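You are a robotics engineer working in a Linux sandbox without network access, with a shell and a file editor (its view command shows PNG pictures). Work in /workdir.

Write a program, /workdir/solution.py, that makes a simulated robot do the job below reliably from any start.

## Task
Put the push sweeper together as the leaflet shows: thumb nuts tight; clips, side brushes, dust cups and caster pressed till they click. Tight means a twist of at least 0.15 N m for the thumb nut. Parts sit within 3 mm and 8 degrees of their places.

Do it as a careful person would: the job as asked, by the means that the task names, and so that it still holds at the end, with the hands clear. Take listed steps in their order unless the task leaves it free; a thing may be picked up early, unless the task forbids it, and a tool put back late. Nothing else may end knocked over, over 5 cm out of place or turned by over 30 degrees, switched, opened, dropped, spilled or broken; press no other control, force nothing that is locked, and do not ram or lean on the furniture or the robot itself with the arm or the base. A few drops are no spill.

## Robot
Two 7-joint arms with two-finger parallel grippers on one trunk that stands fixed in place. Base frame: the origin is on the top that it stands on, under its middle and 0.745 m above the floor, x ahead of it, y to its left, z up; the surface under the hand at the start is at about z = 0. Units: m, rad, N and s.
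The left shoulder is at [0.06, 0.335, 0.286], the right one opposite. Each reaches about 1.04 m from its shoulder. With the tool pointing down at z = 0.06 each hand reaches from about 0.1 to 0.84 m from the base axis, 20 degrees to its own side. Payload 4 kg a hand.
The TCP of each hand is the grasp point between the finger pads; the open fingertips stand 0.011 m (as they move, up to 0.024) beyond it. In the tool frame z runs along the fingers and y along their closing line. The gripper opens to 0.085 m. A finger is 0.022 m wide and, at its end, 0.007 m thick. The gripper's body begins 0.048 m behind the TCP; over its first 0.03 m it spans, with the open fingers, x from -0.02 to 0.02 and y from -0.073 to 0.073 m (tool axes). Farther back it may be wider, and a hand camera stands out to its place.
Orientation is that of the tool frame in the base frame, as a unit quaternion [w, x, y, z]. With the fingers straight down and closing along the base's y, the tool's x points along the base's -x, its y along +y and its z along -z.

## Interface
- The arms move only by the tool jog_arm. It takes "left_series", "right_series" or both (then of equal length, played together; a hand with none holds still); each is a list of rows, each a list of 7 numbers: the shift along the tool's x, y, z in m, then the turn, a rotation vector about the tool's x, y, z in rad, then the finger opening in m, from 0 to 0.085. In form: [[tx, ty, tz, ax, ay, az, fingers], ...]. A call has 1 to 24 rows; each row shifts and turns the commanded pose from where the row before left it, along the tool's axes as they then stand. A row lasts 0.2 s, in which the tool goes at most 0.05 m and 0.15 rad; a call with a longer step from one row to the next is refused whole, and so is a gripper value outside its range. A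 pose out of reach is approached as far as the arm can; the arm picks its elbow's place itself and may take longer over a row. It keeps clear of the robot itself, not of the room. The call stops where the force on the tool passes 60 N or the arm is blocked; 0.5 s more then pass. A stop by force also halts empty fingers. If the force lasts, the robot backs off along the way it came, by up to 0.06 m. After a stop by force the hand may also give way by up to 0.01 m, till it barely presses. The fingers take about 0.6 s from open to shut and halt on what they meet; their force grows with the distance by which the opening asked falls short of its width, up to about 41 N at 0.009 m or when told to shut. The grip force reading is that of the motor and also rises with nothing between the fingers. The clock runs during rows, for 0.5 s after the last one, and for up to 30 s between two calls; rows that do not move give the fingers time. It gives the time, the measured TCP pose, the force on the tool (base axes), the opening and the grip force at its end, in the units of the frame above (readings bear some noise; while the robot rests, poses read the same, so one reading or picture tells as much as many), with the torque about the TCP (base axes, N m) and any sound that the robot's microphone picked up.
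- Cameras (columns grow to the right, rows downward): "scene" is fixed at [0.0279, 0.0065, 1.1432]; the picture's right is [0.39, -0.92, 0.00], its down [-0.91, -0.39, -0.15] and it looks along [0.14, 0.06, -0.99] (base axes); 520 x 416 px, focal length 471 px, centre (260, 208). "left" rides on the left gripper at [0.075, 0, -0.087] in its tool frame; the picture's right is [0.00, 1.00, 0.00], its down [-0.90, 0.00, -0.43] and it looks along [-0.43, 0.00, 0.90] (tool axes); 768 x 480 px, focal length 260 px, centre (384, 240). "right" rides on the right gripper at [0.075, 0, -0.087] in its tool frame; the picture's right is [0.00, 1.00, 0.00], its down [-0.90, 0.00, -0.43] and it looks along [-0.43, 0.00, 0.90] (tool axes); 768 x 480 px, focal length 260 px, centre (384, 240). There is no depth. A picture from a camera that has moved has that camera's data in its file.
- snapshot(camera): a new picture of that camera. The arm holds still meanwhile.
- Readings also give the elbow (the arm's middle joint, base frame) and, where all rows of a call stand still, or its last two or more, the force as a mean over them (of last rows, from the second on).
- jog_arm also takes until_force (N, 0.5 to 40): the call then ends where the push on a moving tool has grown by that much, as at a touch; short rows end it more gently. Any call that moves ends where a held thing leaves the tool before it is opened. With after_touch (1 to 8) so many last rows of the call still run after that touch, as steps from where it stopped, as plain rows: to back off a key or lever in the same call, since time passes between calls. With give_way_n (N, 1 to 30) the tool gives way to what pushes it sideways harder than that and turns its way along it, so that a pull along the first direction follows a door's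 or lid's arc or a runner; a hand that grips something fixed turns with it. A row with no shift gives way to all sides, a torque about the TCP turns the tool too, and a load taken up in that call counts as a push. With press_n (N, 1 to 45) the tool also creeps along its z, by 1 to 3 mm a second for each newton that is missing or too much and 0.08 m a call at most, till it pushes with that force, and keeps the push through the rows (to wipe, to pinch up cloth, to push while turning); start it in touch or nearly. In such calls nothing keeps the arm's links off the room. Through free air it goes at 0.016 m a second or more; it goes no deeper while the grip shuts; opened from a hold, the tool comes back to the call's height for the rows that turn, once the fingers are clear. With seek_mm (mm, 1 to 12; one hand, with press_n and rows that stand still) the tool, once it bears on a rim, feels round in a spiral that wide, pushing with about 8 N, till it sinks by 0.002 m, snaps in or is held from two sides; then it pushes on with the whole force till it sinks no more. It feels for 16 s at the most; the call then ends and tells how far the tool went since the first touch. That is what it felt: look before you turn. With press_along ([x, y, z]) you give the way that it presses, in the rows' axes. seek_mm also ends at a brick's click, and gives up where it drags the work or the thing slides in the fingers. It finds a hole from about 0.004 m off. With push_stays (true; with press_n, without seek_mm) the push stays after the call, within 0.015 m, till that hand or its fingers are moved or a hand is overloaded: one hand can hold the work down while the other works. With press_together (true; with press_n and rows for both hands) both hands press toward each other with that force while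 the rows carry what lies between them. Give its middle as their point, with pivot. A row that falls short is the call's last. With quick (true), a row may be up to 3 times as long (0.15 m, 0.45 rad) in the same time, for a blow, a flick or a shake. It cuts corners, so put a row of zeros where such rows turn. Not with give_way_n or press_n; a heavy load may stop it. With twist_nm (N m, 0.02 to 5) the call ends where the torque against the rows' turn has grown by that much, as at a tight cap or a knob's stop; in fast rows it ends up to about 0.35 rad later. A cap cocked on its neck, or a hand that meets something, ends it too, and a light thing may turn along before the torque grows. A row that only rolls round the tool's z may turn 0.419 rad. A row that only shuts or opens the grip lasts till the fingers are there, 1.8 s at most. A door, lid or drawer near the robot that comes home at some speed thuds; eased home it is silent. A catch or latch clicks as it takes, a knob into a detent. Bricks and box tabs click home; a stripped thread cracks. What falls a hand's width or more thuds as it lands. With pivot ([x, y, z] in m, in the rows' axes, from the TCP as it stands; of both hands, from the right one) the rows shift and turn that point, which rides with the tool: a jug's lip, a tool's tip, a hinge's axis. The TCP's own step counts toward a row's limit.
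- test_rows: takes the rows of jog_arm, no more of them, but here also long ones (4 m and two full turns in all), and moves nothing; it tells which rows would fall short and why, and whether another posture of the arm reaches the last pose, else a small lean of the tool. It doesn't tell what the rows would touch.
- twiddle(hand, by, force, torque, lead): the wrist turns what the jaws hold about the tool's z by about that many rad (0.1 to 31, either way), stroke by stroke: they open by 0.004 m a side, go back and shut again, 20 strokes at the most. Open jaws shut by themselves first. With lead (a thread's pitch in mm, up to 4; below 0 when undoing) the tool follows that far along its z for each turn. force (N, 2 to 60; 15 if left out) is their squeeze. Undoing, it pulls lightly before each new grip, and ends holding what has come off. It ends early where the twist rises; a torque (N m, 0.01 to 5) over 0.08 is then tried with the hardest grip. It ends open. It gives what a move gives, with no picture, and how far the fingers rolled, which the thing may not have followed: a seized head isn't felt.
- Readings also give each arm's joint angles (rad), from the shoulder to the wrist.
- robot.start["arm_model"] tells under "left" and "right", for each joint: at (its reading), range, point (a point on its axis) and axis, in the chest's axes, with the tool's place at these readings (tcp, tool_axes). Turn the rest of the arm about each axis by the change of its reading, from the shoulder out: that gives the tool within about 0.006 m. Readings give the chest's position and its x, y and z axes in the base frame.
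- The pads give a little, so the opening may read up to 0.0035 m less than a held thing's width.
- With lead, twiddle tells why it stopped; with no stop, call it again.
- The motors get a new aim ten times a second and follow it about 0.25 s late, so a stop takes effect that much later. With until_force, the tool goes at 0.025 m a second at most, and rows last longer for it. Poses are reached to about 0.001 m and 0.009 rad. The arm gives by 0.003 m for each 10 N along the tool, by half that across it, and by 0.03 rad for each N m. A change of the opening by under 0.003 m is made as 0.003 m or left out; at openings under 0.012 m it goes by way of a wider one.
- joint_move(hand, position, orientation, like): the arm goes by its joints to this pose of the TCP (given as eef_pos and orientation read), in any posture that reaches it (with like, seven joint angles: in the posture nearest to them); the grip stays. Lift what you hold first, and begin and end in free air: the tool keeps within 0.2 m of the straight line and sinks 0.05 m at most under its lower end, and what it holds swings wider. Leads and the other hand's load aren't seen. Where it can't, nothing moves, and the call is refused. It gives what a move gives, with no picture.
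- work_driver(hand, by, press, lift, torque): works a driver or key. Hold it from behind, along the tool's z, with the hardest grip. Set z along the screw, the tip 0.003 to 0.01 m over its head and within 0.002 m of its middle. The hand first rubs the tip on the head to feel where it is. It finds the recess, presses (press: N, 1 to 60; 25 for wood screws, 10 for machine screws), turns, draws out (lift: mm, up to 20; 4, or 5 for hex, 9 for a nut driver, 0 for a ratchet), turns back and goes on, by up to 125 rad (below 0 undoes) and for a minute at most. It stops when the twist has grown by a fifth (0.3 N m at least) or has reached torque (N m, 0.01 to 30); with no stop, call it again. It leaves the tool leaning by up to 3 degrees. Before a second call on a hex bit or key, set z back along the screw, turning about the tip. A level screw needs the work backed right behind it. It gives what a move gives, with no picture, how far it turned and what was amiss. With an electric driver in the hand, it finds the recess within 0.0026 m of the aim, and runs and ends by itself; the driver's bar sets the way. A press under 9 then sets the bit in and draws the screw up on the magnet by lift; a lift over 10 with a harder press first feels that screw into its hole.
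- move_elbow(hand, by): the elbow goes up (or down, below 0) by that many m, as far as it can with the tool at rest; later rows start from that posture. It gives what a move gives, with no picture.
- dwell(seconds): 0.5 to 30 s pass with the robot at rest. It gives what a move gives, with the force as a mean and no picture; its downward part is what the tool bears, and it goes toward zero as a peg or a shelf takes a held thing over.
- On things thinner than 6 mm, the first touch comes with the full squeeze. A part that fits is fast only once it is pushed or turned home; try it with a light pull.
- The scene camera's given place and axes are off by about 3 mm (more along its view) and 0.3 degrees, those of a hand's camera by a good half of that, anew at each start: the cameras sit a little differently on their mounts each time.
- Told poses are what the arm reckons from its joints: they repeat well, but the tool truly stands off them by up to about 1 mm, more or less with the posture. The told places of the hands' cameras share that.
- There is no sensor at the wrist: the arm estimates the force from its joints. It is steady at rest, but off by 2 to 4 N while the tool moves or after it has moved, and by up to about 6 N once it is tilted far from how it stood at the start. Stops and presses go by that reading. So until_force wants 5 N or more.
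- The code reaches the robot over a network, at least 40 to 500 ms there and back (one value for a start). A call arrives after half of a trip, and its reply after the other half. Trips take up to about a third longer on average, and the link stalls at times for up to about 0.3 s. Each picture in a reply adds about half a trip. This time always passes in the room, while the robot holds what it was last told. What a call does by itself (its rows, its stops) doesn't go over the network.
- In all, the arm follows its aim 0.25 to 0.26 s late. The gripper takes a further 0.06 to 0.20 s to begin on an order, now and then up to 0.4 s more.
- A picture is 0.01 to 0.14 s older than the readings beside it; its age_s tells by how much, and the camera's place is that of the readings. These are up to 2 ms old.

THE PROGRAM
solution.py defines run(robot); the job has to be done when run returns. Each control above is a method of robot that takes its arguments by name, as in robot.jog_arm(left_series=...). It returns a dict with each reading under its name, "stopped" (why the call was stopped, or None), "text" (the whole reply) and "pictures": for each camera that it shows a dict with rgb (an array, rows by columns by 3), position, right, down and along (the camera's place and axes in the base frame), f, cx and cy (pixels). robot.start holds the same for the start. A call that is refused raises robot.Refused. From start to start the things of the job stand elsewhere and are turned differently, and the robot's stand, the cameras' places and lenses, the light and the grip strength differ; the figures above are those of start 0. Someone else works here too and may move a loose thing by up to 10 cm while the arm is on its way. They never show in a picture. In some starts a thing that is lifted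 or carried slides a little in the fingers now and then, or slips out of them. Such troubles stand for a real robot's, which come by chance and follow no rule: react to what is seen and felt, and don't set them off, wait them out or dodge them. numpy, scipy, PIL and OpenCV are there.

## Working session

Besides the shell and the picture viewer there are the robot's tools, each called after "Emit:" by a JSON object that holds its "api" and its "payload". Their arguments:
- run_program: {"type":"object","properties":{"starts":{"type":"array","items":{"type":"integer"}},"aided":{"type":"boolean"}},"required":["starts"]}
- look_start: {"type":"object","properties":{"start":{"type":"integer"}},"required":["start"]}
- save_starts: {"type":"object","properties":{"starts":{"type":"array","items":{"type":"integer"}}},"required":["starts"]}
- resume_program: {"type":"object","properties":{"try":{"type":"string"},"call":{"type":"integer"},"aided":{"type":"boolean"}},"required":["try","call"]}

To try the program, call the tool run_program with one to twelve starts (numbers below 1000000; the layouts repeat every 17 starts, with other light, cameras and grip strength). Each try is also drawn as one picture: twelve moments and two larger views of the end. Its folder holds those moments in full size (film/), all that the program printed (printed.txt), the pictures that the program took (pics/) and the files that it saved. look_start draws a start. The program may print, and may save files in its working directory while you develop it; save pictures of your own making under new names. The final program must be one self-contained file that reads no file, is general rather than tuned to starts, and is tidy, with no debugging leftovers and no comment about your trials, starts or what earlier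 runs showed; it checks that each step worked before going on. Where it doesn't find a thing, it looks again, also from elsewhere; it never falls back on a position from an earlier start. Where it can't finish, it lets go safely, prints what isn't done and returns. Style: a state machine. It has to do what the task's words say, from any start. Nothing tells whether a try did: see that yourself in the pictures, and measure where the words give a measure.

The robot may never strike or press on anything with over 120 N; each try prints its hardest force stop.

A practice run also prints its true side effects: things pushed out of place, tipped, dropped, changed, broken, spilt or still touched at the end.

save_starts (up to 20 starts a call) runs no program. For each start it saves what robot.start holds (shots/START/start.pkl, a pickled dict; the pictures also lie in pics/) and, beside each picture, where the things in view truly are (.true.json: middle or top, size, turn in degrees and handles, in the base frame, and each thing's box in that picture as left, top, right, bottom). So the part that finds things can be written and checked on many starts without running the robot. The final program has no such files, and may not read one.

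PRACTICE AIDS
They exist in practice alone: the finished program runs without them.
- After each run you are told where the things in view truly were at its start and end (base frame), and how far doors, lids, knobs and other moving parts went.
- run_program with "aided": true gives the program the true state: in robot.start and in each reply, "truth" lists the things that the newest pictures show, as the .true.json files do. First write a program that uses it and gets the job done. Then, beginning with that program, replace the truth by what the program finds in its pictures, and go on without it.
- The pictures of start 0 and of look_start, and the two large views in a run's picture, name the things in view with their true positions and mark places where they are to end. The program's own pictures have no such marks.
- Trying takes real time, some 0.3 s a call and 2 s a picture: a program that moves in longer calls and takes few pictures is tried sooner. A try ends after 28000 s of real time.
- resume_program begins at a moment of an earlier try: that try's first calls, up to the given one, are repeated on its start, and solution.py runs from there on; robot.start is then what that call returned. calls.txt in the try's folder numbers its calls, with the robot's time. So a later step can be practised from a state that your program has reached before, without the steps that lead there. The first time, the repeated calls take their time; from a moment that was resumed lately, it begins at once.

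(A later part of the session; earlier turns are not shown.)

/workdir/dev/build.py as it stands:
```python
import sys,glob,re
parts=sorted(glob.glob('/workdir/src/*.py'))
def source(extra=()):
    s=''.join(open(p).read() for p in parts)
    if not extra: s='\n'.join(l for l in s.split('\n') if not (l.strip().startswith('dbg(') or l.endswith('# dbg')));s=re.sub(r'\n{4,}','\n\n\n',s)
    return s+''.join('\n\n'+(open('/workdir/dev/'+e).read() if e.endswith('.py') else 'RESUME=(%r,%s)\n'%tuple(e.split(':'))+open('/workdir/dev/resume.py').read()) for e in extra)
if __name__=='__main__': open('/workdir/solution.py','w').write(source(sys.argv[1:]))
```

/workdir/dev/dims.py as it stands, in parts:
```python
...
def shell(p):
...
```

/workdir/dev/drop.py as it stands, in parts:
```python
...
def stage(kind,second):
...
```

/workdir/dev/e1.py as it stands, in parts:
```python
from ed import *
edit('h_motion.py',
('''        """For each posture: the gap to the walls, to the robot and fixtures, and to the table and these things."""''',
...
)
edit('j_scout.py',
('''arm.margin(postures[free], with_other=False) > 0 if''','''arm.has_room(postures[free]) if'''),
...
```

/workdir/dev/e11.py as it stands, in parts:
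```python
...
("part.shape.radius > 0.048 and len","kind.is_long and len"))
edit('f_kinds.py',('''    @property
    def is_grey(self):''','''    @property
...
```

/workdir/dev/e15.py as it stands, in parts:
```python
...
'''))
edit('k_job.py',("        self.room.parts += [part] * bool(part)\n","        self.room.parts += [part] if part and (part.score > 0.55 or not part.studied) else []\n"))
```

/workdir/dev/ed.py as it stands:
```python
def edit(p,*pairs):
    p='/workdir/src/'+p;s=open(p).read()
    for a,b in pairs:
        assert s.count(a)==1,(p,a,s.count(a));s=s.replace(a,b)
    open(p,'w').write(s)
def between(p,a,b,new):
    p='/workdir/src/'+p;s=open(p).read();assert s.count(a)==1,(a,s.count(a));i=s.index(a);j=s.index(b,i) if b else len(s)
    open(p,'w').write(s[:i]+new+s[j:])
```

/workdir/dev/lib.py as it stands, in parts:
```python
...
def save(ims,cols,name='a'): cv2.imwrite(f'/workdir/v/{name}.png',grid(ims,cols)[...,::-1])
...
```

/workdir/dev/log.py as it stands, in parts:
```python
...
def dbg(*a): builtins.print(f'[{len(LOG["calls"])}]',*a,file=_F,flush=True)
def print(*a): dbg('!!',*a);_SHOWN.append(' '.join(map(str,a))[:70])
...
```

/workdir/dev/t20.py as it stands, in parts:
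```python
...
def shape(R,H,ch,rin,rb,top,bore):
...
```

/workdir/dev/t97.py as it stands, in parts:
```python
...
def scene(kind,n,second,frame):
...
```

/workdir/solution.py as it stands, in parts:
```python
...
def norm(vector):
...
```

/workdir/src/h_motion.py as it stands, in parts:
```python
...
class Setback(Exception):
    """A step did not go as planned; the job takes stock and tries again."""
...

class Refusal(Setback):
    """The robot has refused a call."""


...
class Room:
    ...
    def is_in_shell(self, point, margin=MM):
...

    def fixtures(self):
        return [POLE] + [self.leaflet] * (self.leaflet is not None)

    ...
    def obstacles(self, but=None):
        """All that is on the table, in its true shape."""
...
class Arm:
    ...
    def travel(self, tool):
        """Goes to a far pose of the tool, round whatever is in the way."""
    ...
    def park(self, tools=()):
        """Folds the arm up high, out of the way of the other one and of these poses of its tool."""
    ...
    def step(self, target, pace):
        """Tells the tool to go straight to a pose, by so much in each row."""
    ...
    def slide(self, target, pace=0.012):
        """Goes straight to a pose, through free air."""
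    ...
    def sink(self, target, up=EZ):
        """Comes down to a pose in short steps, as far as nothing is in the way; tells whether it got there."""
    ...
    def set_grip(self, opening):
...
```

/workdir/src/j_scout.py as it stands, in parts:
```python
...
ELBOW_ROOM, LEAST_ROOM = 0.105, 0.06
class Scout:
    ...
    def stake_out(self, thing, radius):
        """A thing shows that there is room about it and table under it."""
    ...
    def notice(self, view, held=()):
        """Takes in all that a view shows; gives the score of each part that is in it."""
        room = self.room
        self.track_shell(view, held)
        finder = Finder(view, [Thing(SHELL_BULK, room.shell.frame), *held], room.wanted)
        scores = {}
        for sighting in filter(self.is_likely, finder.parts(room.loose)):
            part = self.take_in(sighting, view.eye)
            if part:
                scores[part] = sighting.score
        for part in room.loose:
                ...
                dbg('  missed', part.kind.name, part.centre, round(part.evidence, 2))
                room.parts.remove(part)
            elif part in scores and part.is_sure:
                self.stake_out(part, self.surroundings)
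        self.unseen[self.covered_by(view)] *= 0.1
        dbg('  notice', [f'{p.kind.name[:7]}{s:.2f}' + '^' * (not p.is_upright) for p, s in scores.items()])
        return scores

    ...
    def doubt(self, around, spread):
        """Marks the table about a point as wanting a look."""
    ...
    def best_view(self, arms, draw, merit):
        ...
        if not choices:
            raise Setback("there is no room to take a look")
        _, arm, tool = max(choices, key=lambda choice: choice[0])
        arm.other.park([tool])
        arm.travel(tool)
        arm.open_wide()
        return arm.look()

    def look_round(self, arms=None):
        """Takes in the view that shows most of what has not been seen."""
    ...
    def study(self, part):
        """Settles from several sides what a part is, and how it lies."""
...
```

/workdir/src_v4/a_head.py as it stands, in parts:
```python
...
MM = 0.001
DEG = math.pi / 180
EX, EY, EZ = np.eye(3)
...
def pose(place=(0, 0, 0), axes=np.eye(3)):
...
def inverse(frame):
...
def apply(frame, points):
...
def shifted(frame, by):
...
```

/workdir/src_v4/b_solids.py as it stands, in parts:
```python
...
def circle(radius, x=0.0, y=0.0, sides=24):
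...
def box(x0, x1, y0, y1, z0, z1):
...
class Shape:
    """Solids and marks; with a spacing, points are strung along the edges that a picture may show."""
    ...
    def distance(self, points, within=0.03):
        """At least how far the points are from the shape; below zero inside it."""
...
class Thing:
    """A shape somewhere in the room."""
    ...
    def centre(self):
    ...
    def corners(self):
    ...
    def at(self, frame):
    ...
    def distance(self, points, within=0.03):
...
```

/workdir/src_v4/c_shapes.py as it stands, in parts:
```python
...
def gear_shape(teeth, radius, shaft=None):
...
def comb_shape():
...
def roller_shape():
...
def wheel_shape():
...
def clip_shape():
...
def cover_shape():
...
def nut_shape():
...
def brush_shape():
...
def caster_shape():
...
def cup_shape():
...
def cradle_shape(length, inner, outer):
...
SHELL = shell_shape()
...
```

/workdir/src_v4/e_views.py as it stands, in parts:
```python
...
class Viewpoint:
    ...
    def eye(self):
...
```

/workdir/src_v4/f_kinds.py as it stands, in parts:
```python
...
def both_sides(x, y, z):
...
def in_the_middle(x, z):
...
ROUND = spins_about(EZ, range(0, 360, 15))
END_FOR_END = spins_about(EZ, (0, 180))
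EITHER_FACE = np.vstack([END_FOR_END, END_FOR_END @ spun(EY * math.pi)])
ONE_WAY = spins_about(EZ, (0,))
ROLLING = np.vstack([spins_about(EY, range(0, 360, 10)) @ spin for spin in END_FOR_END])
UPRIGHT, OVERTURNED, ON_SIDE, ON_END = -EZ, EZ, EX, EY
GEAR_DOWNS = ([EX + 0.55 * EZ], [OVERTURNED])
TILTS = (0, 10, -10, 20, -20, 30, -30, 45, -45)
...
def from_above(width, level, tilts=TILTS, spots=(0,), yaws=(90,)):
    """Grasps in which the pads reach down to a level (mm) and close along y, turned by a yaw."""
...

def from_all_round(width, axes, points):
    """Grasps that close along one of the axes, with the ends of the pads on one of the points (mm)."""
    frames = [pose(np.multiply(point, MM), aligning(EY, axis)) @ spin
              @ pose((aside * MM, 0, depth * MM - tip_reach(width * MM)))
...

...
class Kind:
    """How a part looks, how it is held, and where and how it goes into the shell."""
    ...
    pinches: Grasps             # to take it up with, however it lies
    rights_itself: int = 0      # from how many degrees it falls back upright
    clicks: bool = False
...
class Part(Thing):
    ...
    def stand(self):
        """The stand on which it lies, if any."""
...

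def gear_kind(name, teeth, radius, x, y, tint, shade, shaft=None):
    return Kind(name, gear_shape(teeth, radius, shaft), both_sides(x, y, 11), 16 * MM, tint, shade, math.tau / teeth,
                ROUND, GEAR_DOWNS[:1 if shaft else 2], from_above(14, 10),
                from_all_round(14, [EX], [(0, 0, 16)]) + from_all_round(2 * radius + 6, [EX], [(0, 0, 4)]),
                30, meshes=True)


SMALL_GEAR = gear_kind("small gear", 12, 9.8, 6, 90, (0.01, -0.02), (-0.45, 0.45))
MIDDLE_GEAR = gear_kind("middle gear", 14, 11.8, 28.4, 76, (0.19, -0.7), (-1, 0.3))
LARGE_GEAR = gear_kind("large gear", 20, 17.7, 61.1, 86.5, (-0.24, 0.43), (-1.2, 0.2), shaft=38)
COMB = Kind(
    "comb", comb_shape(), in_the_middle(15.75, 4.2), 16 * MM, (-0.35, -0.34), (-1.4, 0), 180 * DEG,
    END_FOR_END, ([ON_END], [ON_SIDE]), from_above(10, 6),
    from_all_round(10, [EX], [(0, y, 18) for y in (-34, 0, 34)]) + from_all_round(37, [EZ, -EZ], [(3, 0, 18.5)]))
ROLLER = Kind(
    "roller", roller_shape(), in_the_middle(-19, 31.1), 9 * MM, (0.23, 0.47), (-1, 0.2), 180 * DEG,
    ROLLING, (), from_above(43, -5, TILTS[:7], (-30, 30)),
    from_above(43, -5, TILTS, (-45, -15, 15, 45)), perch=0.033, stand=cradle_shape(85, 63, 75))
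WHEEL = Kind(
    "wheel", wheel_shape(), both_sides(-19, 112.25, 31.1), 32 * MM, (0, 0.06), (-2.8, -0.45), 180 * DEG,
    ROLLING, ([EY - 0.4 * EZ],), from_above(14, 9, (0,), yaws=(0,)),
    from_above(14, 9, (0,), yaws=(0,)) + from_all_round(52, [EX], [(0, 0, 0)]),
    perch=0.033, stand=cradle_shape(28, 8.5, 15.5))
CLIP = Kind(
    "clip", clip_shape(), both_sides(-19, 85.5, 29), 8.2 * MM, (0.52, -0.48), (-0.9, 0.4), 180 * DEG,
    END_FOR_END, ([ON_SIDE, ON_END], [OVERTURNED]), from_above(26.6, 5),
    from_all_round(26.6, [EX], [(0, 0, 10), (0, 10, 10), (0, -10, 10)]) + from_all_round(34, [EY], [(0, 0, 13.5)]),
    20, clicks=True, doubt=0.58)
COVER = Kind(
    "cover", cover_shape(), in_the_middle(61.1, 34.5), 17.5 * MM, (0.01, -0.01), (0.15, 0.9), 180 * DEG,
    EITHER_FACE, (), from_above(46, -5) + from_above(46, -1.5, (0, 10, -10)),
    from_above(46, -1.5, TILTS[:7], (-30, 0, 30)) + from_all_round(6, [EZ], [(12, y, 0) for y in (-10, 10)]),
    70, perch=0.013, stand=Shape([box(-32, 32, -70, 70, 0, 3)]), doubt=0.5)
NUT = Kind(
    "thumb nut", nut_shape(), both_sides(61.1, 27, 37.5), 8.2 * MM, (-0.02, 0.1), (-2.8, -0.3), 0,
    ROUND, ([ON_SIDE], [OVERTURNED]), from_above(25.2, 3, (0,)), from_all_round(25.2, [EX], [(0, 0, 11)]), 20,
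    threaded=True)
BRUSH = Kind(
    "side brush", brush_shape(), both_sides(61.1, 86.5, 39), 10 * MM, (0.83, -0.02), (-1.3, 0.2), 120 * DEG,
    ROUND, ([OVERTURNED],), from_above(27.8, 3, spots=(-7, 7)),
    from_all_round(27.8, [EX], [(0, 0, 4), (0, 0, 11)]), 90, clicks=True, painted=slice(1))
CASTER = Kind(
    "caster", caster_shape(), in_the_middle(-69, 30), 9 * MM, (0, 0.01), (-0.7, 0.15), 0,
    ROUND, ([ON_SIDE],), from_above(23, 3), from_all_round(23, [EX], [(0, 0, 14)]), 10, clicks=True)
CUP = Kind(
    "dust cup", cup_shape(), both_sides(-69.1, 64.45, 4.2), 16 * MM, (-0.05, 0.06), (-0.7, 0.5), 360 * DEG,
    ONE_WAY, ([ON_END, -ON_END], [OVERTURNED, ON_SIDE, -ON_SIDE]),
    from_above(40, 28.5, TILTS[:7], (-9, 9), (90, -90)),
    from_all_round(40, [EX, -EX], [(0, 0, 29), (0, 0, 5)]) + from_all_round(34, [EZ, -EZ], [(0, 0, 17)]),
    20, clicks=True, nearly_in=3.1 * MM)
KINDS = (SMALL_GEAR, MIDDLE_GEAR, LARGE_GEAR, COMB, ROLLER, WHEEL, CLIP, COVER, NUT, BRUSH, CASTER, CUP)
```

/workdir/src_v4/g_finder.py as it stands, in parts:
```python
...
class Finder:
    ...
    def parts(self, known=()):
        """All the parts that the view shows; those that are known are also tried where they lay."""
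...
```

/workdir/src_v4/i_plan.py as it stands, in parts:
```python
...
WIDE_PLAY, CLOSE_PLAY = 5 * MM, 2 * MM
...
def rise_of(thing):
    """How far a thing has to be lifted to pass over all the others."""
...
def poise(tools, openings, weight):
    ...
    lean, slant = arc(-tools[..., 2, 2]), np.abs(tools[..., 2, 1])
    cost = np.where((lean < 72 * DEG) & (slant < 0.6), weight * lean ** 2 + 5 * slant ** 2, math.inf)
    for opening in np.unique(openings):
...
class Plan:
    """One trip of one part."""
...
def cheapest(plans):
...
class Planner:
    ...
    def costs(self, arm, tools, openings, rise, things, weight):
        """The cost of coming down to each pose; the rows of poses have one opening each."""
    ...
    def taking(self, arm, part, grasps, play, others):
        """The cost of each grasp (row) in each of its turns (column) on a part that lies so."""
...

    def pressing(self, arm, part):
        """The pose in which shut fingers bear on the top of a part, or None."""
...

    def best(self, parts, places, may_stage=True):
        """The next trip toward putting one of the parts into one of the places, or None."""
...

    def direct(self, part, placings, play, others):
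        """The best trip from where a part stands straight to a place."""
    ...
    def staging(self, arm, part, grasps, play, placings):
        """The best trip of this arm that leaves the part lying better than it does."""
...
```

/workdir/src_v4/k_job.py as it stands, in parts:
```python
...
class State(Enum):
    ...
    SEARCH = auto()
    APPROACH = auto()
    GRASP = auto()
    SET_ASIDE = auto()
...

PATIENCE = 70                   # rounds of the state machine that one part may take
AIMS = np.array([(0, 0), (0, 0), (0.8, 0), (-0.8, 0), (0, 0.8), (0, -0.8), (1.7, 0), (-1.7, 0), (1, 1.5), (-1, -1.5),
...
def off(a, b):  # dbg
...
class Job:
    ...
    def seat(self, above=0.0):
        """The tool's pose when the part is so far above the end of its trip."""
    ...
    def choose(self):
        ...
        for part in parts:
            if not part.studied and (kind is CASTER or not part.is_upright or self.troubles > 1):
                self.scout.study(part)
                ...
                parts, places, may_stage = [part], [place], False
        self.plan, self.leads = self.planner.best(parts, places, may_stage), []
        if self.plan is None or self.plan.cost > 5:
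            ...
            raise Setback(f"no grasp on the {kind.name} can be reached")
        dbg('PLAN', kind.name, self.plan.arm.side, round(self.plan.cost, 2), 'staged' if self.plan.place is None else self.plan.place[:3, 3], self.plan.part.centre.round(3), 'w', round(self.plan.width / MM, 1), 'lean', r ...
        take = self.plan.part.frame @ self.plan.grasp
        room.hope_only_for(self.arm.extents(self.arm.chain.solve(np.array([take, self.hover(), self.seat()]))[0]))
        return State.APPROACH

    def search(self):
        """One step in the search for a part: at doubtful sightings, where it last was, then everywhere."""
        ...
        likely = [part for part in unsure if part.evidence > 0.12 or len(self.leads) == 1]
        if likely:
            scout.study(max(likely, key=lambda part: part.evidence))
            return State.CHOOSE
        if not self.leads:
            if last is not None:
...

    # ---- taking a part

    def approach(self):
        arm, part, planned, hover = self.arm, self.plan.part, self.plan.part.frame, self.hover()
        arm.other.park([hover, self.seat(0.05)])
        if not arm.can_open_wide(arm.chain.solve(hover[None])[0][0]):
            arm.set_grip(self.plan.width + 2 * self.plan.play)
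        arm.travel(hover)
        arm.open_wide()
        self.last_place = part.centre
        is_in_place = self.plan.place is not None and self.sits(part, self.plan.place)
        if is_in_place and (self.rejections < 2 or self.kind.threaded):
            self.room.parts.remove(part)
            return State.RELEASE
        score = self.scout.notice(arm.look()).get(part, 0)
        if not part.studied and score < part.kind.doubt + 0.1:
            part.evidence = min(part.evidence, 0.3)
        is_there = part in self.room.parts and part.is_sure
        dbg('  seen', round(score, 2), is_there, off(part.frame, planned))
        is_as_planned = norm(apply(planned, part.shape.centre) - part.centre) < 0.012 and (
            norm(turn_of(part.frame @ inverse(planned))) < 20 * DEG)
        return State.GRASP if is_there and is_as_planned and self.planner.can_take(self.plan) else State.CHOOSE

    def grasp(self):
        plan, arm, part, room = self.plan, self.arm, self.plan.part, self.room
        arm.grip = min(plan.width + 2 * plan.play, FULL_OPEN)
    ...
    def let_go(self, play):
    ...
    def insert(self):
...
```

```bash
cd /workdir/dev; cat > t98.py <<'E'
import t97
from t97 import *
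import lib
def gear(r,shaft=None):
    g=from_all_round(8,[EZ],[(r+1.5,0,4)])+from_all_round(shaft or 20,[EZ],[(3,0,(shaft or 20)/2)])+from_all_round(14,[EX],[(0,0,12),(0,0,19)])+from_all_round(2*r+6,[EX],[(0,0,1),(0,0,7)])
    return g+from_all_round(10,[EX],[(0,0,28),(0,0,35)]) if shaft else g
NIPS={SMALL_GEAR:gear(9.8),MIDDLE_GEAR:gear(11.8),LARGE_GEAR:gear(17.7,38),
 CLIP:from_all_round(16,[EZ,-EZ],[(11.5,y,8) for y in(-14,0,14)])+from_all_round(3.6,[EX,-EX],[(11.5,y,2) for y in(-14,0,14)])+from_all_round(26.6,[EX],[(0,y,z) for y in(-15,0,15) for z in (2,14)])+from_all_round(34,[EY],[(x,0,z) for x in(-11.5,11.5) for z in (2,14)]),
 CASTER:from_all_round(26,[EZ],[(0,0,13)])+from_all_round(23,[EX],[(0,0,2),(0,0,8),(0,0,17)]),
 NUT:from_all_round(16,[EZ],[(6,0,8)])+from_all_round(12,[EZ],[(11,0,10)])+from_all_round(25.2,[EX],[(0,0,6),(0,0,14)])+from_all_round(16,[EX],[(0,0,1.5)]),
 COMB:from_all_round(10,[EX],[(0,y,z) for y in(-43,-15,15,43) for z in (3,25)])+from_all_round(37,[EZ,-EZ],[(0,y,18.5) for y in (20,40)])+from_all_round(4,[EX],[(0,y,34) for y in (-39,0,39)]),
 WHEEL:from_all_round(14,[EY,-EY],[(0,0,22)]),
 BRUSH:from_all_round(15,[EZ],[(11,0,7.5)])+from_all_round(27.8,[EX],[(0,0,1.5),(0,0,13.5)]),
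 CUP:from_all_round(40,[EX,-EX],[(0,y,z) for y in(-40,40) for z in (3,31)])+from_all_round(34,[EZ,-EZ],[(x,y,17) for x in(-16,16) for y in (-40,0,40)])}
def stages(job,part):
    k=part.kind
    for j,(play,grasps) in enumerate([(WIDE_PLAY,k.pinches),(CLOSE_PLAY,k.pinches),(CLOSE_PLAY,NIPS[k]),(MM,NIPS[k]+k.pinches)]):
        for arm in job.arms:
            t=job.planner.taking(arm,part,grasps,play,job.room.obstacles(part))
            if np.isfinite(t).any(): return j,(t.min(1).argmin()//240 if j==2 else '')
    return 9,''
if __name__=='__main__':
  for name in sys.argv[1:]:
    kind=globals()[name];t=time.time();res=[]
    for n,(second,frame) in enumerate(pickle.load(open(f'drops_{name}.pkl','rb'))):
        job,part=scene(kind,n,second,frame)
        if not job.room.is_in_shell(part.centre): continue
        res.append((n,*stages(job,part),round(part.lean/DEG)))
    print(name,len(res),[sum(r[1]==j for r in res) for j in (0,1,2,3,9)],'nips',[int(r[2]) for r in res if r[1]==2],'none',[(r[0],r[3]) for r in res if r[1]==9],round(time.time()-t),flush=True)
E
sed -i 's/(slant < 0.6), weight/(slant < 0.75), weight/' ../src/i_plan.py
export OMP_NUM_THREADS=1 OPENBLAS_NUM_THREADS=1
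(timeout 575 python t98.py SMALL_GEAR LARGE_GEAR CLIP CASTER WHEEL > /tmp/a.txt 2>&1 &  timeout 575 python t98.py MIDDLE_GEAR NUT COMB CUP BRUSH > /tmp/b.txt 2>&1; wait); cat /tmp/a.txt /tmp/b.txt
```

```text
SMALL_GEAR 59 [42, 3, 13, 0, 1] nips [0, 0, 4, 0, 0, 0, 0, 0, 0, 0, 0, 0, 4] none [(13, 119)] 76
LARGE_GEAR 59 [53, 0, 6, 0, 0] nips [0, 7, 0, 0, 0, 0] none [] 140
CLIP 55 [25, 3, 24, 0, 3] nips [6, 8, 10, 11, 19, 13, 20, 0, 21, 0, 2, 1, 3, 16, 2, 18, 15, 3, 16, 4, 13, 20, 19, 21] none [(34, 31), (39, 0), (47, 0)] 70
CASTER 52 [25, 2, 13, 1, 11] nips [1, 1, 1, 0, 1, 0, 1, 1, 1, 1, 1, 2, 3] none [(7, 90), (8, 175), (9, 90), (19, 162), (20, 135), (25, 97), (37, 90), (39, 90), (45, 90), (56, 90), (59, 90)] 257
MIDDLE_GEAR 59 [53, 0, 4, 1, 1] nips [0, 0, 0, 0] none [(13, 125)] 83
NUT 47 [32, 1, 5, 0, 9] nips [3, 3, 0, 3, 3] none [(1, 58), (2, 89), (3, 180), (19, 91), (23, 79), (25, 180), (28, 180), (34, 90), (45, 90)] 241
COMB 54 [39, 1, 6, 0, 8] nips [9, 8, 9, 9, 6, 11] none [(4, 130), (9, 124), (20, 133), (22, 124), (26, 116), (28, 131), (34, 46), (59, 91)] 29
CUP 46 [30, 0, 11, 0, 5] nips [19, 4, 8, 17, 1, 13, 3, 7, 10, 4, 7] none [(0, 53), (9, 123), (13, 55), (27, 10), (49, 180)] 35
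BRUSH 43 [39, 3, 0, 0, 1] nips [] none [(26, 132)] 155
```

```bash
cd /workdir/dev; cat > t99.py <<'E'
from drop import *
CASES={'CASTER':[7,8,9,19,20,25,37,39,45,56,59],'NUT':[1,2,3,19,23,25,28,34,45],'COMB':[4,9,20,22,26,28,34,59],'CUP':[0,9,13,27,49],'CLIP':[34,39,47],'SMALL_GEAR':[13]}
def render(things,hi,c,half=0.07,px=300):
    im=np.full((px,px,3),235,np.uint8);S=[]
    for t in things:
        for s in t.shape.solids:
            p=apply(t.frame,s.corners);S.append((p[:,2].max(),p,t))
    for z,p,t in sorted(S,key=lambda s:s[0]):
        q=cv2.convexHull(np.int32(((p[:,:2]-c[:2])*(1,-1)/half+1)*px/2));g=int(60+z*3000)
        cv2.fillConvexPoly(im,q,(g,60,60) if t is hi else (40,g,g) if t.shape is SHELL else (g,g,g));cv2.polylines(im,[q],True,(0,0,0))
    for s in hi.shape.solids:
        p=apply(hi.frame,s.corners);cv2.polylines(im,[cv2.convexHull(np.int32(((p[:,:2]-c[:2])*(1,-1)/half+1)*px/2))],True,(255,0,0))
    return im
if __name__=='__main__':
    ims=[]
    for name,ns in CASES.items():
        kind=globals()[name];D=pickle.load(open(f'drops_{name}.pkl','rb'))
        for n in ns:
            p=Part(kind.shape,D[n][1],kind);im=render([Thing(SHELL,np.eye(4))]+stage(kind,D[n][0])+[p],p,p.centre,px=230)
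            cv2.putText(im,f'{name} {n} z{p.centre[2]*1e3:.0f} {p.lean/DEG:.0f}',(3,14),0,0.5,(255,255,0),2);ims.append(im)
    save(ims,8)
E
python t99.py
```

```text
(no output)
```

View /workdir/v/a.png

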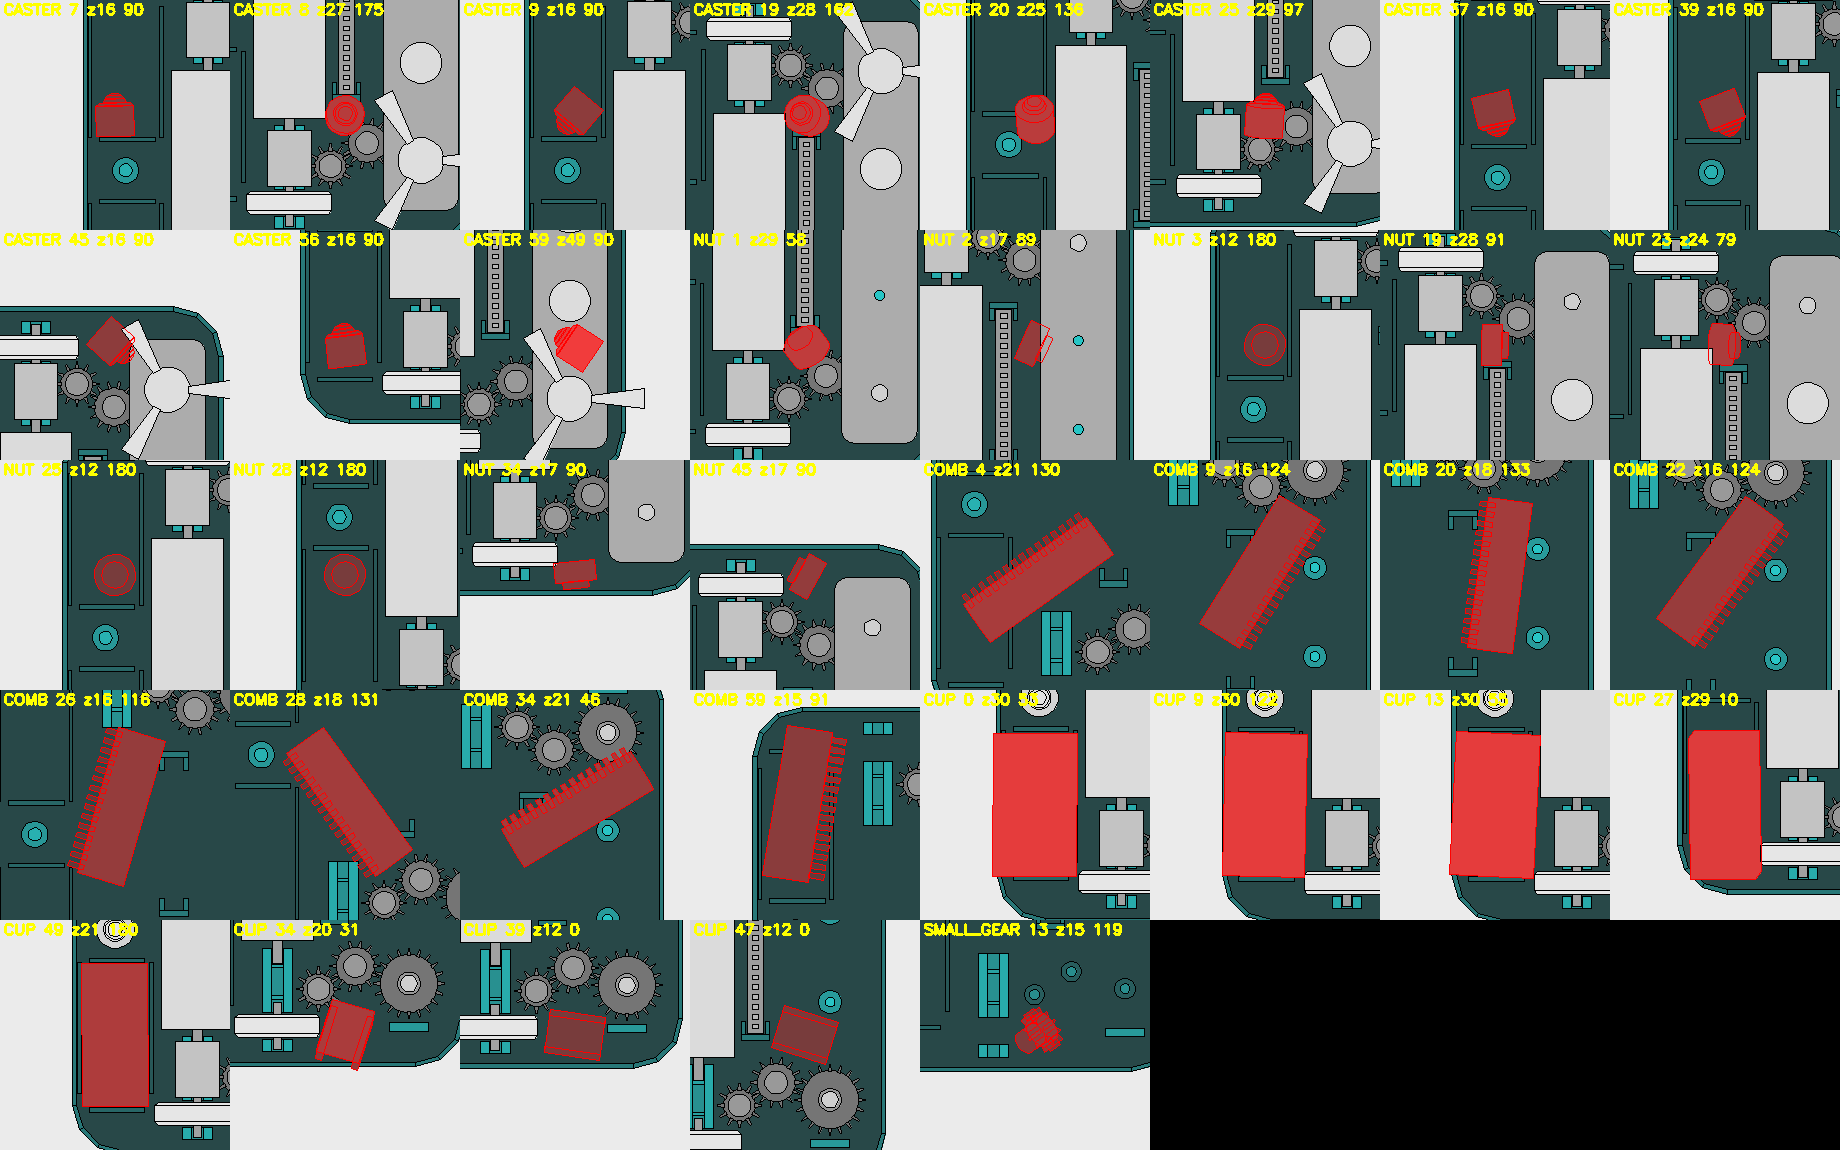

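```bash
cd /workdir/dev; grep -h "w 6.0" -A8 /workdir/runs/028_start87/log.txt | grep width; cat > e2.py <<'E'
from ed import *
edit('f_kinds.py',
('''def from_all_round(width, axes, points):
    """Grasps that close along one of the axes, with the ends of the pads on one of the points (mm)."""
''','''def from_all_round(width, axes, xs, ys, zs):
    """Grasps that close along one of the axes, with the ends of the pads on one of the points of a grid (mm)."""
    points = itertools.product(*map(np.atleast_1d, (xs, ys, zs)))
'''),
('''    rights_itself: int = 0 ''','''    nips: Grasps                # on its very edges, where it lies so hemmed in that nothing else reaches it
    rights_itself: int = 0 '''))
between('f_kinds.py','def gear_kind(','KINDS = (','''def gear_kind(name, teeth, radius, x, y, tint, shade, shaft=None):
    tip = from_all_round(10, [EX], 0, 0, shaft - 3) if shaft else from_all_round(14, [EX], 0, 0, 19)
    return Kind(name, gear_shape(teeth, radius, shaft), both_sides(x, y, 11), 16 * MM, tint, shade, math.tau / teeth,
                ROUND, GEAR_DOWNS[:1 if shaft else 2], from_above(14, 10),
                from_all_round(14, [EX], 0, 0, 16) + from_all_round(2 * radius + 6, [EX], 0, 0, 4),
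                tip + from_all_round(8, [EZ], radius + 1.5, 0, 4) + from_all_round(2 * radius + 6, [EX], 0, 0, 1),
                30, meshes=True)


SMALL_GEAR = gear_kind("small gear", 12, 9.8, 6, 90, (0.01, -0.02), (-0.45, 0.45))
MIDDLE_GEAR = gear_kind("middle gear", 14, 11.8, 28.4, 76, (0.19, -0.7), (-1, 0.3))
LARGE_GEAR = gear_kind("large gear", 20, 17.7, 61.1, 86.5, (-0.24, 0.43), (-1.2, 0.2), shaft=38)
COMB = Kind(
    "comb", comb_shape(), in_the_middle(15.75, 4.2), 16 * MM, (-0.35, -0.34), (-1.4, 0), 180 * DEG,
    END_FOR_END, ([ON_END], [ON_SIDE]), from_above(10, 6),
    from_all_round(10, [EX], 0, (-34, 0, 34), 18) + from_all_round(37, [EZ, -EZ], 3, 0, 18.5),
    from_all_round(10, [EX], 0, (-43, -15, 15, 43), (3, 25)) + from_all_round(37, [EZ, -EZ], 0, (20, 40), 18.5))
ROLLER = Kind(
    "roller", roller_shape(), in_the_middle(-19, 31.1), 9 * MM, (0.23, 0.47), (-1, 0.2), 180 * DEG,
    ROLLING, (), from_above(43, -5, TILTS[:7], (-30, 30)), from_above(43, -5, TILTS, (-45, -15, 15, 45)),
    from_above(43, -3, TILTS, range(-60, 61, 10)), perch=0.033, stand=cradle_shape(85, 63, 75))
WHEEL = Kind(
    "wheel", wheel_shape(), both_sides(-19, 112.25, 31.1), 32 * MM, (0, 0.06), (-2.8, -0.45), 180 * DEG,
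    ROLLING, ([EY - 0.4 * EZ],), from_above(14, 9, (0,), yaws=(0,)),
    from_above(14, 9, (0,), yaws=(0,)) + from_all_round(52, [EX], 0, 0, 0),
    from_above(14, 18, TILTS, yaws=(0,)), perch=0.033, stand=cradle_shape(28, 8.5, 15.5))
CLIP = Kind(
    "clip", clip_shape(), both_sides(-19, 85.5, 29), 8.2 * MM, (0.52, -0.48), (-0.9, 0.4), 180 * DEG,
    END_FOR_END, ([ON_SIDE, ON_END], [OVERTURNED]), from_above(26.6, 5),
    from_all_round(26.6, [EX], 0, (0, 10, -10), 10) + from_all_round(34, [EY], 0, 0, 13.5),
    from_all_round(26.6, [EX], 0, (-15, 0, 15), (3, 14)) + from_all_round(34, [EY], (-11.5, 11.5), 0, (2, 14))
    + from_all_round(16, [EZ, -EZ], 11.5, (-14, 0, 14), 8) + from_all_round(3.6, [EX, -EX], 11.5, (-14, 0, 14), 2),
    20, clicks=True, doubt=0.58)
COVER = Kind(
    "cover", cover_shape(), in_the_middle(61.1, 34.5), 17.5 * MM, (0.01, -0.01), (0.15, 0.9), 180 * DEG,
    EITHER_FACE, (), from_above(46, -5) + from_above(46, -1.5, (0, 10, -10)),
    from_above(46, -1.5, TILTS[:7], (-30, 0, 30)) + from_all_round(6, [EZ], 12, (-10, 10), 0),
    from_all_round(6, [EZ], 17, (-50, -10, 10, 50), 0) + from_all_round(46, [EX], 0, (0, 25, 50), 0),
    70, perch=0.013, stand=Shape([box(-32, 32, -70, 70, 0, 3)]), doubt=0.5)
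NUT = Kind(
    "thumb nut", nut_shape(), both_sides(61.1, 27, 37.5), 8.2 * MM, (-0.02, 0.1), (-2.8, -0.3), 0,
    ROUND, ([ON_SIDE], [OVERTURNED]), from_above(25.2, 3, (0,)), from_all_round(25.2, [EX], 0, 0, 11),
    from_all_round(25.2, [EX], 0, 0, (5, 15)) + from_all_round(16, [EZ], 6, 0, 8) + from_all_round(12, [EZ], 12, 0, 10),
    20, threaded=True)
BRUSH = Kind(
    "side brush", brush_shape(), both_sides(61.1, 86.5, 39), 10 * MM, (0.83, -0.02), (-1.3, 0.2), 120 * DEG,
    ROUND, ([OVERTURNED],), from_above(27.8, 3, spots=(-7, 7)), from_all_round(27.8, [EX], 0, 0, (4, 11)),
    from_all_round(27.8, [EX], 0, 0, (1, 14)) + from_all_round(15, [EZ], 11, 0, 7.5),
    90, clicks=True, painted=slice(1))
CASTER = Kind(
    "caster", caster_shape(), in_the_middle(-69, 30), 9 * MM, (0, 0.01), (-0.7, 0.15), 0,
    ROUND, ([ON_SIDE],), from_above(23, 3), from_all_round(23, [EX], 0, 0, 14),
    from_all_round(23, [EX], 0, 0, (2, 8, 17)) + from_all_round(26, [EZ], 0, 0, 13), 10, clicks=True)
CUP = Kind(
    "dust cup", cup_shape(), both_sides(-69.1, 64.45, 4.2), 16 * MM, (-0.05, 0.06), (-0.7, 0.5), 360 * DEG,
    ONE_WAY, ([ON_END, -ON_END], [OVERTURNED, ON_SIDE, -ON_SIDE]),
    from_above(40, 28.5, TILTS[:7], (-9, 9), (90, -90)),
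    from_all_round(40, [EX, -EX], 0, 0, (29, 5)) + from_all_round(34, [EZ, -EZ], 0, 0, 17),
    from_all_round(40, [EX, -EX], 0, (-40, 40), (3, 32)) + from_all_round(34, [EZ, -EZ], (-16, 16), (-40, 0, 40), 17),
    20, clicks=True, nearly_in=3.1 * MM)
''')
between('i_plan.py','    def pressing(','    def best(','''    def pressing(self, arm, part, shifts=np.zeros((1, 3))):
        """The pose in which shut fingers bear on the top of a part, with room for these shifts of it; or None."""
        top = part.corners[part.corners[:, 2] > part.corners[:, 2].max() - 0.5 * MM].mean(0)
        tools = (pose(top) @ ROUND @ from_above(0, 0).frames[:, None]).reshape(-1, 4, 4)
        moved = np.array([pose(shift) @ tools for shift in shifts])
        cost = self.costs(arm, moved, np.zeros(len(shifts)), rise_of(part), self.room.obstacles(part), 10).mean(0)
        cost += 0.1 * (3 - np.sum(tools[:, :3, :3] * arm.tool[:3, :3], (1, 2)))
        return tools[cost.argmin()] if np.isfinite(cost).any() else None

''')
edit('i_plan.py',
('''    def direct(self, part, placings''','''    def nipping(self, parts):
        """A trip to a free spot for one of the parts, taken by its very edge; or None."""
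        return cheapest(self.staging(arm, part, part.kind.nips, CLOSE_PLAY, []) for part in parts for arm in self.arms)

    def dragging(self, part):
        """A short way along which shut fingers can draw a part, if possible to where it can be grasped; or None."""
        room, others, chance = self.room, self.room.obstacles(part), self.arms[0].chance
        points, steps = apply(part.frame, part.shape.points), np.arange(0, 26, 2)[:, None] * MM
        shifts = []
        for way in np.insert(chance.permutation(circle(1, sides=16)), 2, 0, 1):
            gaps = [min(thing.distance(points + shift + EZ * MM).min() for thing in others) for shift in steps * way]
            free = np.logical_and.accumulate(np.array(gaps) > min(gaps[0], 0) - 0.5 * MM).sum()
            if free > 2 and (room.is_in_shell(part.centre) or way @ (room.shell.centre - part.centre) > 0):
                shifts += [steps[free // 2] * way, steps[free - 1] * way]

        def is_hemmed_in(shift):
            moved, grasps = part.at(shifted(part.frame, shift)), part.kind.pinches + part.kind.nips
            return not any(np.isfinite(self.taking(arm, moved, grasps, WIDE_PLAY, others)).any() for arm in self.arms)

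        for shift in itertools.chain(itertools.filterfalse(is_hemmed_in, shifts[:12]), shifts[::-1]):
            for arm in self.arms:
                tool = self.pressing(arm, part, np.linspace(0, shift, 4))
                if tool is not None:
                    return Plan(arm, part, inverse(part.frame) @ tool, 0, shifted(part.frame, shift), 0, play=0)
        return None

    def direct(self, part, placings'''))
between('k_job.py','        self.plan, self.leads = self.planner.best(parts, places, may_stage), []','        dbg(\'PLAN\'','''        self.plan, self.leads = self.plan_trip(parts, places, may_stage), []
        if self.plan is None:
            for part in parts:
                part.studied = False
            raise Setback(f"no grasp on the {kind.name} can be reached")
''')
edit('k_job.py',
('''        return State.APPROACH

    def search(self):''','''        return State.APPROACH if self.plan.width else State.DRAG

    def plan_trip(self, parts, places, may_stage):
        """Counts on more and more room about the table, and in the end tries what else may free a part."""
        room, planner = self.room, self.planner
        plan = planner.best(parts, places, may_stage)
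        if plan is None or plan.cost > 5:
            for part in parts:
                self.scout.stake_out(part, ELBOW_ROOM)
            plan = planner.best(parts, places, may_stage)
        usual, nipping = partial(planner.best, parts, places, may_stage), partial(planner.nipping, parts)
        attempts = [(usual, beyond) for beyond in (0.015, 0.035, 0.065, 0.1, 0.15)] + [(nipping, 0), (nipping, 0.05)]
        for attempt, beyond in attempts + [(partial(planner.dragging, part), 0) for part in parts if part.studied]:
            if plan is None:
                room.hoped = beyond * ~room.walled
                plan = attempt()
        return plan

    def search(self):'''),
('''    APPROACH = auto()
''','''    DRAG = auto()
    APPROACH = auto()
'''),
('''    # ---- taking a part

''','''    # ---- taking a part

    def touch(self, tool, rise):
        """Comes down on something with shut fingers."""
        arm = self.arm
        arm.other.park([tool])
        arm.travel(shifted(tool, EZ * rise))
        arm.set_grip(0)
        arm.slide(shifted(tool, EZ * 0.01))
        arm.sink(tool)

    def drag(self):
        """Bears lightly on a part that is hemmed in, and draws it to where there is more room."""
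        arm, part, moved = self.arm, self.plan.part, self.placed
        part.evidence, part.studied, self.last_place = 0.3, False, moved.centre
        self.touch(shifted(part.frame @ self.plan.grasp, -EZ * 1.5 * MM), rise_of(part))
        arm.step(shifted(arm.aim, EZ * (arm.tool[2, 3] - MM - arm.aim[2, 3])), MM)
        dbg('  bearing', arm.force, off(arm.tool, part.frame @ self.plan.grasp), moved.centre - part.centre)
        arm.step(shifted(arm.aim, moved.centre - part.centre), 1.5 * MM)
        dbg('  dragged', arm.force, off(arm.tool, self.seat()))
        part.frame = moved.frame
        self.let_go(0)
        return State.CHOOSE

'''),
('''            arm.other.park([tool])
            arm.travel(shifted(tool, EZ * 0.04))
            arm.set_grip(0)
            arm.slide(shifted(tool, EZ * 0.01))
            arm.sink(tool)
            for force in (25''','''            self.touch(tool, 0.04)
            for force in (25'''),
('''        if likely:
            scout.study(max(likely, key=lambda part: part.evidence))
''','''        if likely:
            with suppress(NoView):
                scout.study(max(likely, key=lambda part: part.evidence))
'''),
('''PATIENCE = 70   ''','''PATIENCE = 100  '''),
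('''            if not part.studied and (kind is CASTER or not part.is_upright or self.troubles > 1):''',
'''            is_doubtful = kind is CASTER or not part.is_upright or self.troubles > 1 or room.meets_stand(part)
            if is_doubtful and not part.studied:'''),
)
edit('h_motion.py',
('''class Refusal(Setback):''','''class NoView(Setback):
    """No camera can be brought to where it would see a spot."""


class Refusal(Setback):'''),
('''    def fixtures(self):''','''    def meets_stand(self, part):
        """Whether a part may be leaning on a stand other than its own."""
        return not part.stand and any(stand.distance(part.corners).min() < MM for stand in self.stands)

    def fixtures(self):'''))
edit('j_scout.py',('raise Setback("there is no room to take a look")','raise NoView("there is no room to take a look")'))
E
python e2.py; grep -n "def circle" -A4 ../src/b_solids.py; awk 'length>120 && !/dbg/' ../src/*.py
```

```text
[765]   width 6.0 missed [ 0.23 -0.08  0.94] [ 0.1 -0.1 -0.3] [ 0.1 -1.   1.3]
[808]   width 6.0 missed [-0.61  0.14  0.27] [-0.1 -0.3 -0. ] [ 3.1 -3.8  2.8]
45:def circle(radius, x=0.0, y=0.0, sides=24):
46-    angles = (np.arange(sides) + 0.5) * math.tau / sides
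47-    return np.c_[x + radius * np.cos(angles), y + radius * np.sin(angles)]
48-
49-
```

```bash
cd /workdir/dev; python - <<'E'
from ed import *
edit('j_scout.py',
('''                room.parts.remove(part)
            elif part in scores''','''                room.parts.remove(part)
                if part.is_sure:
                    self.doubt(part.centre, 0.15)
            elif part in scores'''))
E
cat > t100.py <<'E'
from t97 import *
from t99 import CASES
if __name__=='__main__':
  for name in sys.argv[1:]:
    kind=globals()[name];D=pickle.load(open(f'drops_{name}.pkl','rb'))
    for n in CASES[name]:
        job,part=scene(kind,n,*D[n]);t=time.time();P=job.planner
        a=P.nipping([part])
        if a: print(name,n,'nip',round(a.cost,1),a.width,round(time.time()-t));continue
        p=P.dragging(part);t1=time.time()-t
        if p is None: print(name,n,'NO DRAG',round(t1));continue
        sh=(p.goal-part.frame)[:3,3];part.frame=p.goal
        b=P.best([part],kind.places[-1:]) or P.nipping([part])
        print(name,n,'drag',(sh@job.room.shell.frame[:3,:3]*1e3).round(),'then',b and (round(b.cost,1),round(b.width*1e3),b.play),round(t1),flush=True)
E
export OMP_NUM_THREADS=1 OPENBLAS_NUM_THREADS=1
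(timeout 575 python t100.py SMALL_GEAR CLIP CASTER  > /tmp/a.txt 2>&1 &  timeout 575 python t100.py COMB CUP NUT > /tmp/b.txt 2>&1; wait); cat /tmp/a.txt /tmp/b.txt
```

```text
SMALL_GEAR 13 drag [ 5.  8. -0.] then (np.float64(10.7), 8, 0.002) 7
CLIP 34 drag [10. -2. -0.] then (np.float64(3.1), 27, 0.002) 18
CLIP 39 drag [-3. -2.  0.] then None 25
CLIP 47 drag [23. -6. -0.] then (np.float64(2.8), 34, 0.002) 24
CASTER 7 drag [13. 20. -0.] then (np.float64(6.7), 26, 0.002) 13
CASTER 8 drag [ 4. -1.  0.] then None 73
CASTER 9 drag [ 3. 14. -0.] then None 41
CASTER 19 drag [ 3. -2. -0.] then None 32
CASTER 20 drag [-5. 24. -0.] then (np.float64(10.1), 23, 0.002) 34
CASTER 25 NO DRAG 8
CASTER 37 drag [ 7. 10. -0.] then (np.float64(6.8), 26, 0.002) 15
CASTER 39 drag [-7. 10.  0.] then (np.float64(6.9), 26, 0.002) 24
CASTER 45 NO DRAG 73
CASTER 56 drag [-3. -5.  0.] then None 11
CASTER 59 drag [2. 3. 0.] then None 52
COMB 4 drag [5. 3. 0.] then None 2
COMB 9 drag [-24.  -5.  -0.] then None 2
COMB 20 drag [ 2.  8. -0.] then None 7
COMB 22 drag [-12.  -2.   0.] then None 2
COMB 26 drag [24. -5. -0.] then None 2
COMB 28 drag [ 8. -2.  0.] then None 2
COMB 34 drag [ 2. 10.  0.] then None 10
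COMB 59 drag [-1. -4. -0.] then None 6
CUP 0 drag [-4.  1.  0.] then None 3
CUP 9 drag [-6.  1. -0.] then None 3
CUP 13 drag [-4.  1.  0.] then None 3
CUP 27 drag [-1. -4.  0.] then (np.float64(5.9), 40, 0.005) 2
CUP 49 NO DRAG 1
NUT 1 drag [-1. -4.  0.] then None 47
NUT 2 NO DRAG 82
NUT 3 drag [-2. 12. -0.] then (np.float64(17.4), 25, 0.005) 3
NUT 19 drag [ 4. -1. -0.] then None 33
NUT 23 NO DRAG 8
NUT 25 drag [-7.  4.  0.] then (np.float64(11.8), 25, 0.002) 9
NUT 28 drag [  2. -12.   0.] then (np.float64(17.8), 25, 0.002) 20
NUT 34 nip 6.9 0.012 6
NUT 45 drag [-5.  3. -0.] then (np.float64(7.3), 12, 0.002) 20
```

```bash
cd /workdir/dev; python - <<'E'
from ed import *
between('i_plan.py','    def dragging(','    def direct(','''    def dragging(self, part):
        """A short way along which shut fingers can draw a part, if possible to where it can be grasped; or None."""
        room, others, chance = self.room, self.room.obstacles(part), self.arms[0].chance
        points, steps = apply(part.frame, part.shape.points) + EZ * MM, np.arange(0, 26, 2)[:, None] * MM
        shifts = []
        for way in np.insert(circle(1, sides=16), 2, 0, 1):
            gaps = np.array([min(thing.distance(points + shift).min() for thing in others) for shift in steps * way])
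            free = np.logical_and.accumulate(gaps > min(gaps[0], 0) - 0.5 * MM).sum()
            if free > 2 and (room.is_in_shell(part.centre) or way @ (room.shell.centre - part.centre) > 0):
                shifts += [steps[free // 2] * way, steps[free - 1] * way]
        shifts.sort(key=lambda shift: -norm(shift) * chance.uniform(0.3, 1))

        def frees(shift):
            moved, grasps = part.at(shifted(part.frame, shift)), part.kind.pinches + part.kind.nips
            return any(np.isfinite(self.taking(arm, moved, grasps, CLOSE_PLAY, others)).any() for arm in self.arms)

        for shift in itertools.chain(filter(frees, shifts[:12]), shifts):
            for arm in self.arms:
                tool = self.pressing(arm, part, np.linspace(0, shift, 4))
                if tool is not None:
                    return Plan(arm, part, inverse(part.frame) @ tool, 0, shifted(part.frame, shift), 0, play=0)
        return None

''')
E
cd ..; python dev/build.py log.py 032_start113380:102; tail -5 solution.py | cut -c1-150
```

```text
        a.camera_offsets=[np.array(v['pos'])-apply(T(v['reading']),CAMERA[:3,3]) for v in vs]
        a.grip=a.opening
    job.scout.surroundings=LEAST_ROOM
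    return job
def _run(robot): resumed_job(robot).run(State.CHOOSE)
```

Emit:
{"api": "resume_program", "payload": {"try": "032_start113380", "call": 102}}

```text
start 113380: the program ran to its end; ended at 5093 s after 1752 calls; force stops 0; side effects: none; picture: runs/033_start113380/film.png
truly, at the start (base frame, m): sweeper shell middle [0.25, 0.113, 0.023], turned -91.0 degrees; small gear middle [0.063, 0.151, 0.01], turned 68.0 degrees; middle gear middle [0.371, 0.456, 0.01], turned -64.0 degrees; large gear middle [0.119, 0.492, 0.019], turned 19.0 degrees; sweeper wheel middle [0.395, -0.231, 0.033], turned -88.0 degrees; small gear middle [0.166, -0.095, 0.01], turned 4.0 degrees; middle gear middle [0.094, -0.003, 0.01], turned 85.0 degrees; large gear middle [0.026, -0.148, 0.019], turned -26.0 degrees; sweeper wheel middle [0.395, -0.283, 0.033], turned -88.0 degrees; brush roller middle [0.392, -0.124, 0.033], turned -88.0 degrees; lint comb middle [0.345, 0.612, 0.019], turned 40.0 degrees; gear cover middle [0.4, 0.1, 0.013], turned -90.0 degrees; axle clip middle [0.006, 0.251, 0.008], turned -75.0 degrees; dust cup middle [0.148, 0.616, 0.017], turned 22.0 degrees; thumb nut middle [0.335, 0.392, 0.008], turned -107.0 degrees; side brush middle [0.333, 0.307, 0.009], turned 1.0 degrees
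truly, at the end (base frame, m): sweeper shell middle [0.249, 0.114, 0.023], turned -90.0 degrees; small gear middle [0.255, 0.203, 0.021], turned 119.0 degrees; middle gear middle [0.277, 0.038, 0.021], turned 50.0 degrees; large gear middle [0.311, 0.2, 0.03], turned 17.0 degrees; sweeper wheel middle [0.229, 0.002, 0.031], turned -90.0 degrees; small gear middle [0.255, 0.023, 0.021], turned -116.0 degrees; middle gear middle [0.278, 0.19, 0.021], turned 34.0 degrees; large gear middle [0.31, 0.027, 0.03], turned 173.0 degrees; sweeper wheel middle [0.23, 0.226, 0.031], turned -90.0 degrees; brush roller middle [0.23, 0.113, 0.031], turned 90.0 degrees; lint comb middle [0.265, 0.114, 0.023], turned 90.0 degrees; gear cover middle [0.234, -0.047, 0.003], turned 179.0 degrees; axle clip middle [0.23, 0.198, 0.037], turned 90.0 degrees; dust cup middle [0.148, 0.616, 0.017], turned 22.0 degrees; thumb nut middle [0.335, 0.392, 0.008], turned -107.0 degrees; side brush middle [0.333, 0.307, 0.009], turned 1.0 degrees
11 msgs: GRASP: the fingers met something on their way to the small gear | the clip doesn't click | ALIGN: the cover has slipped out | not done: cover (1), thumb nut (2), side brush (2), caster (1), dust c cpu 1399
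```

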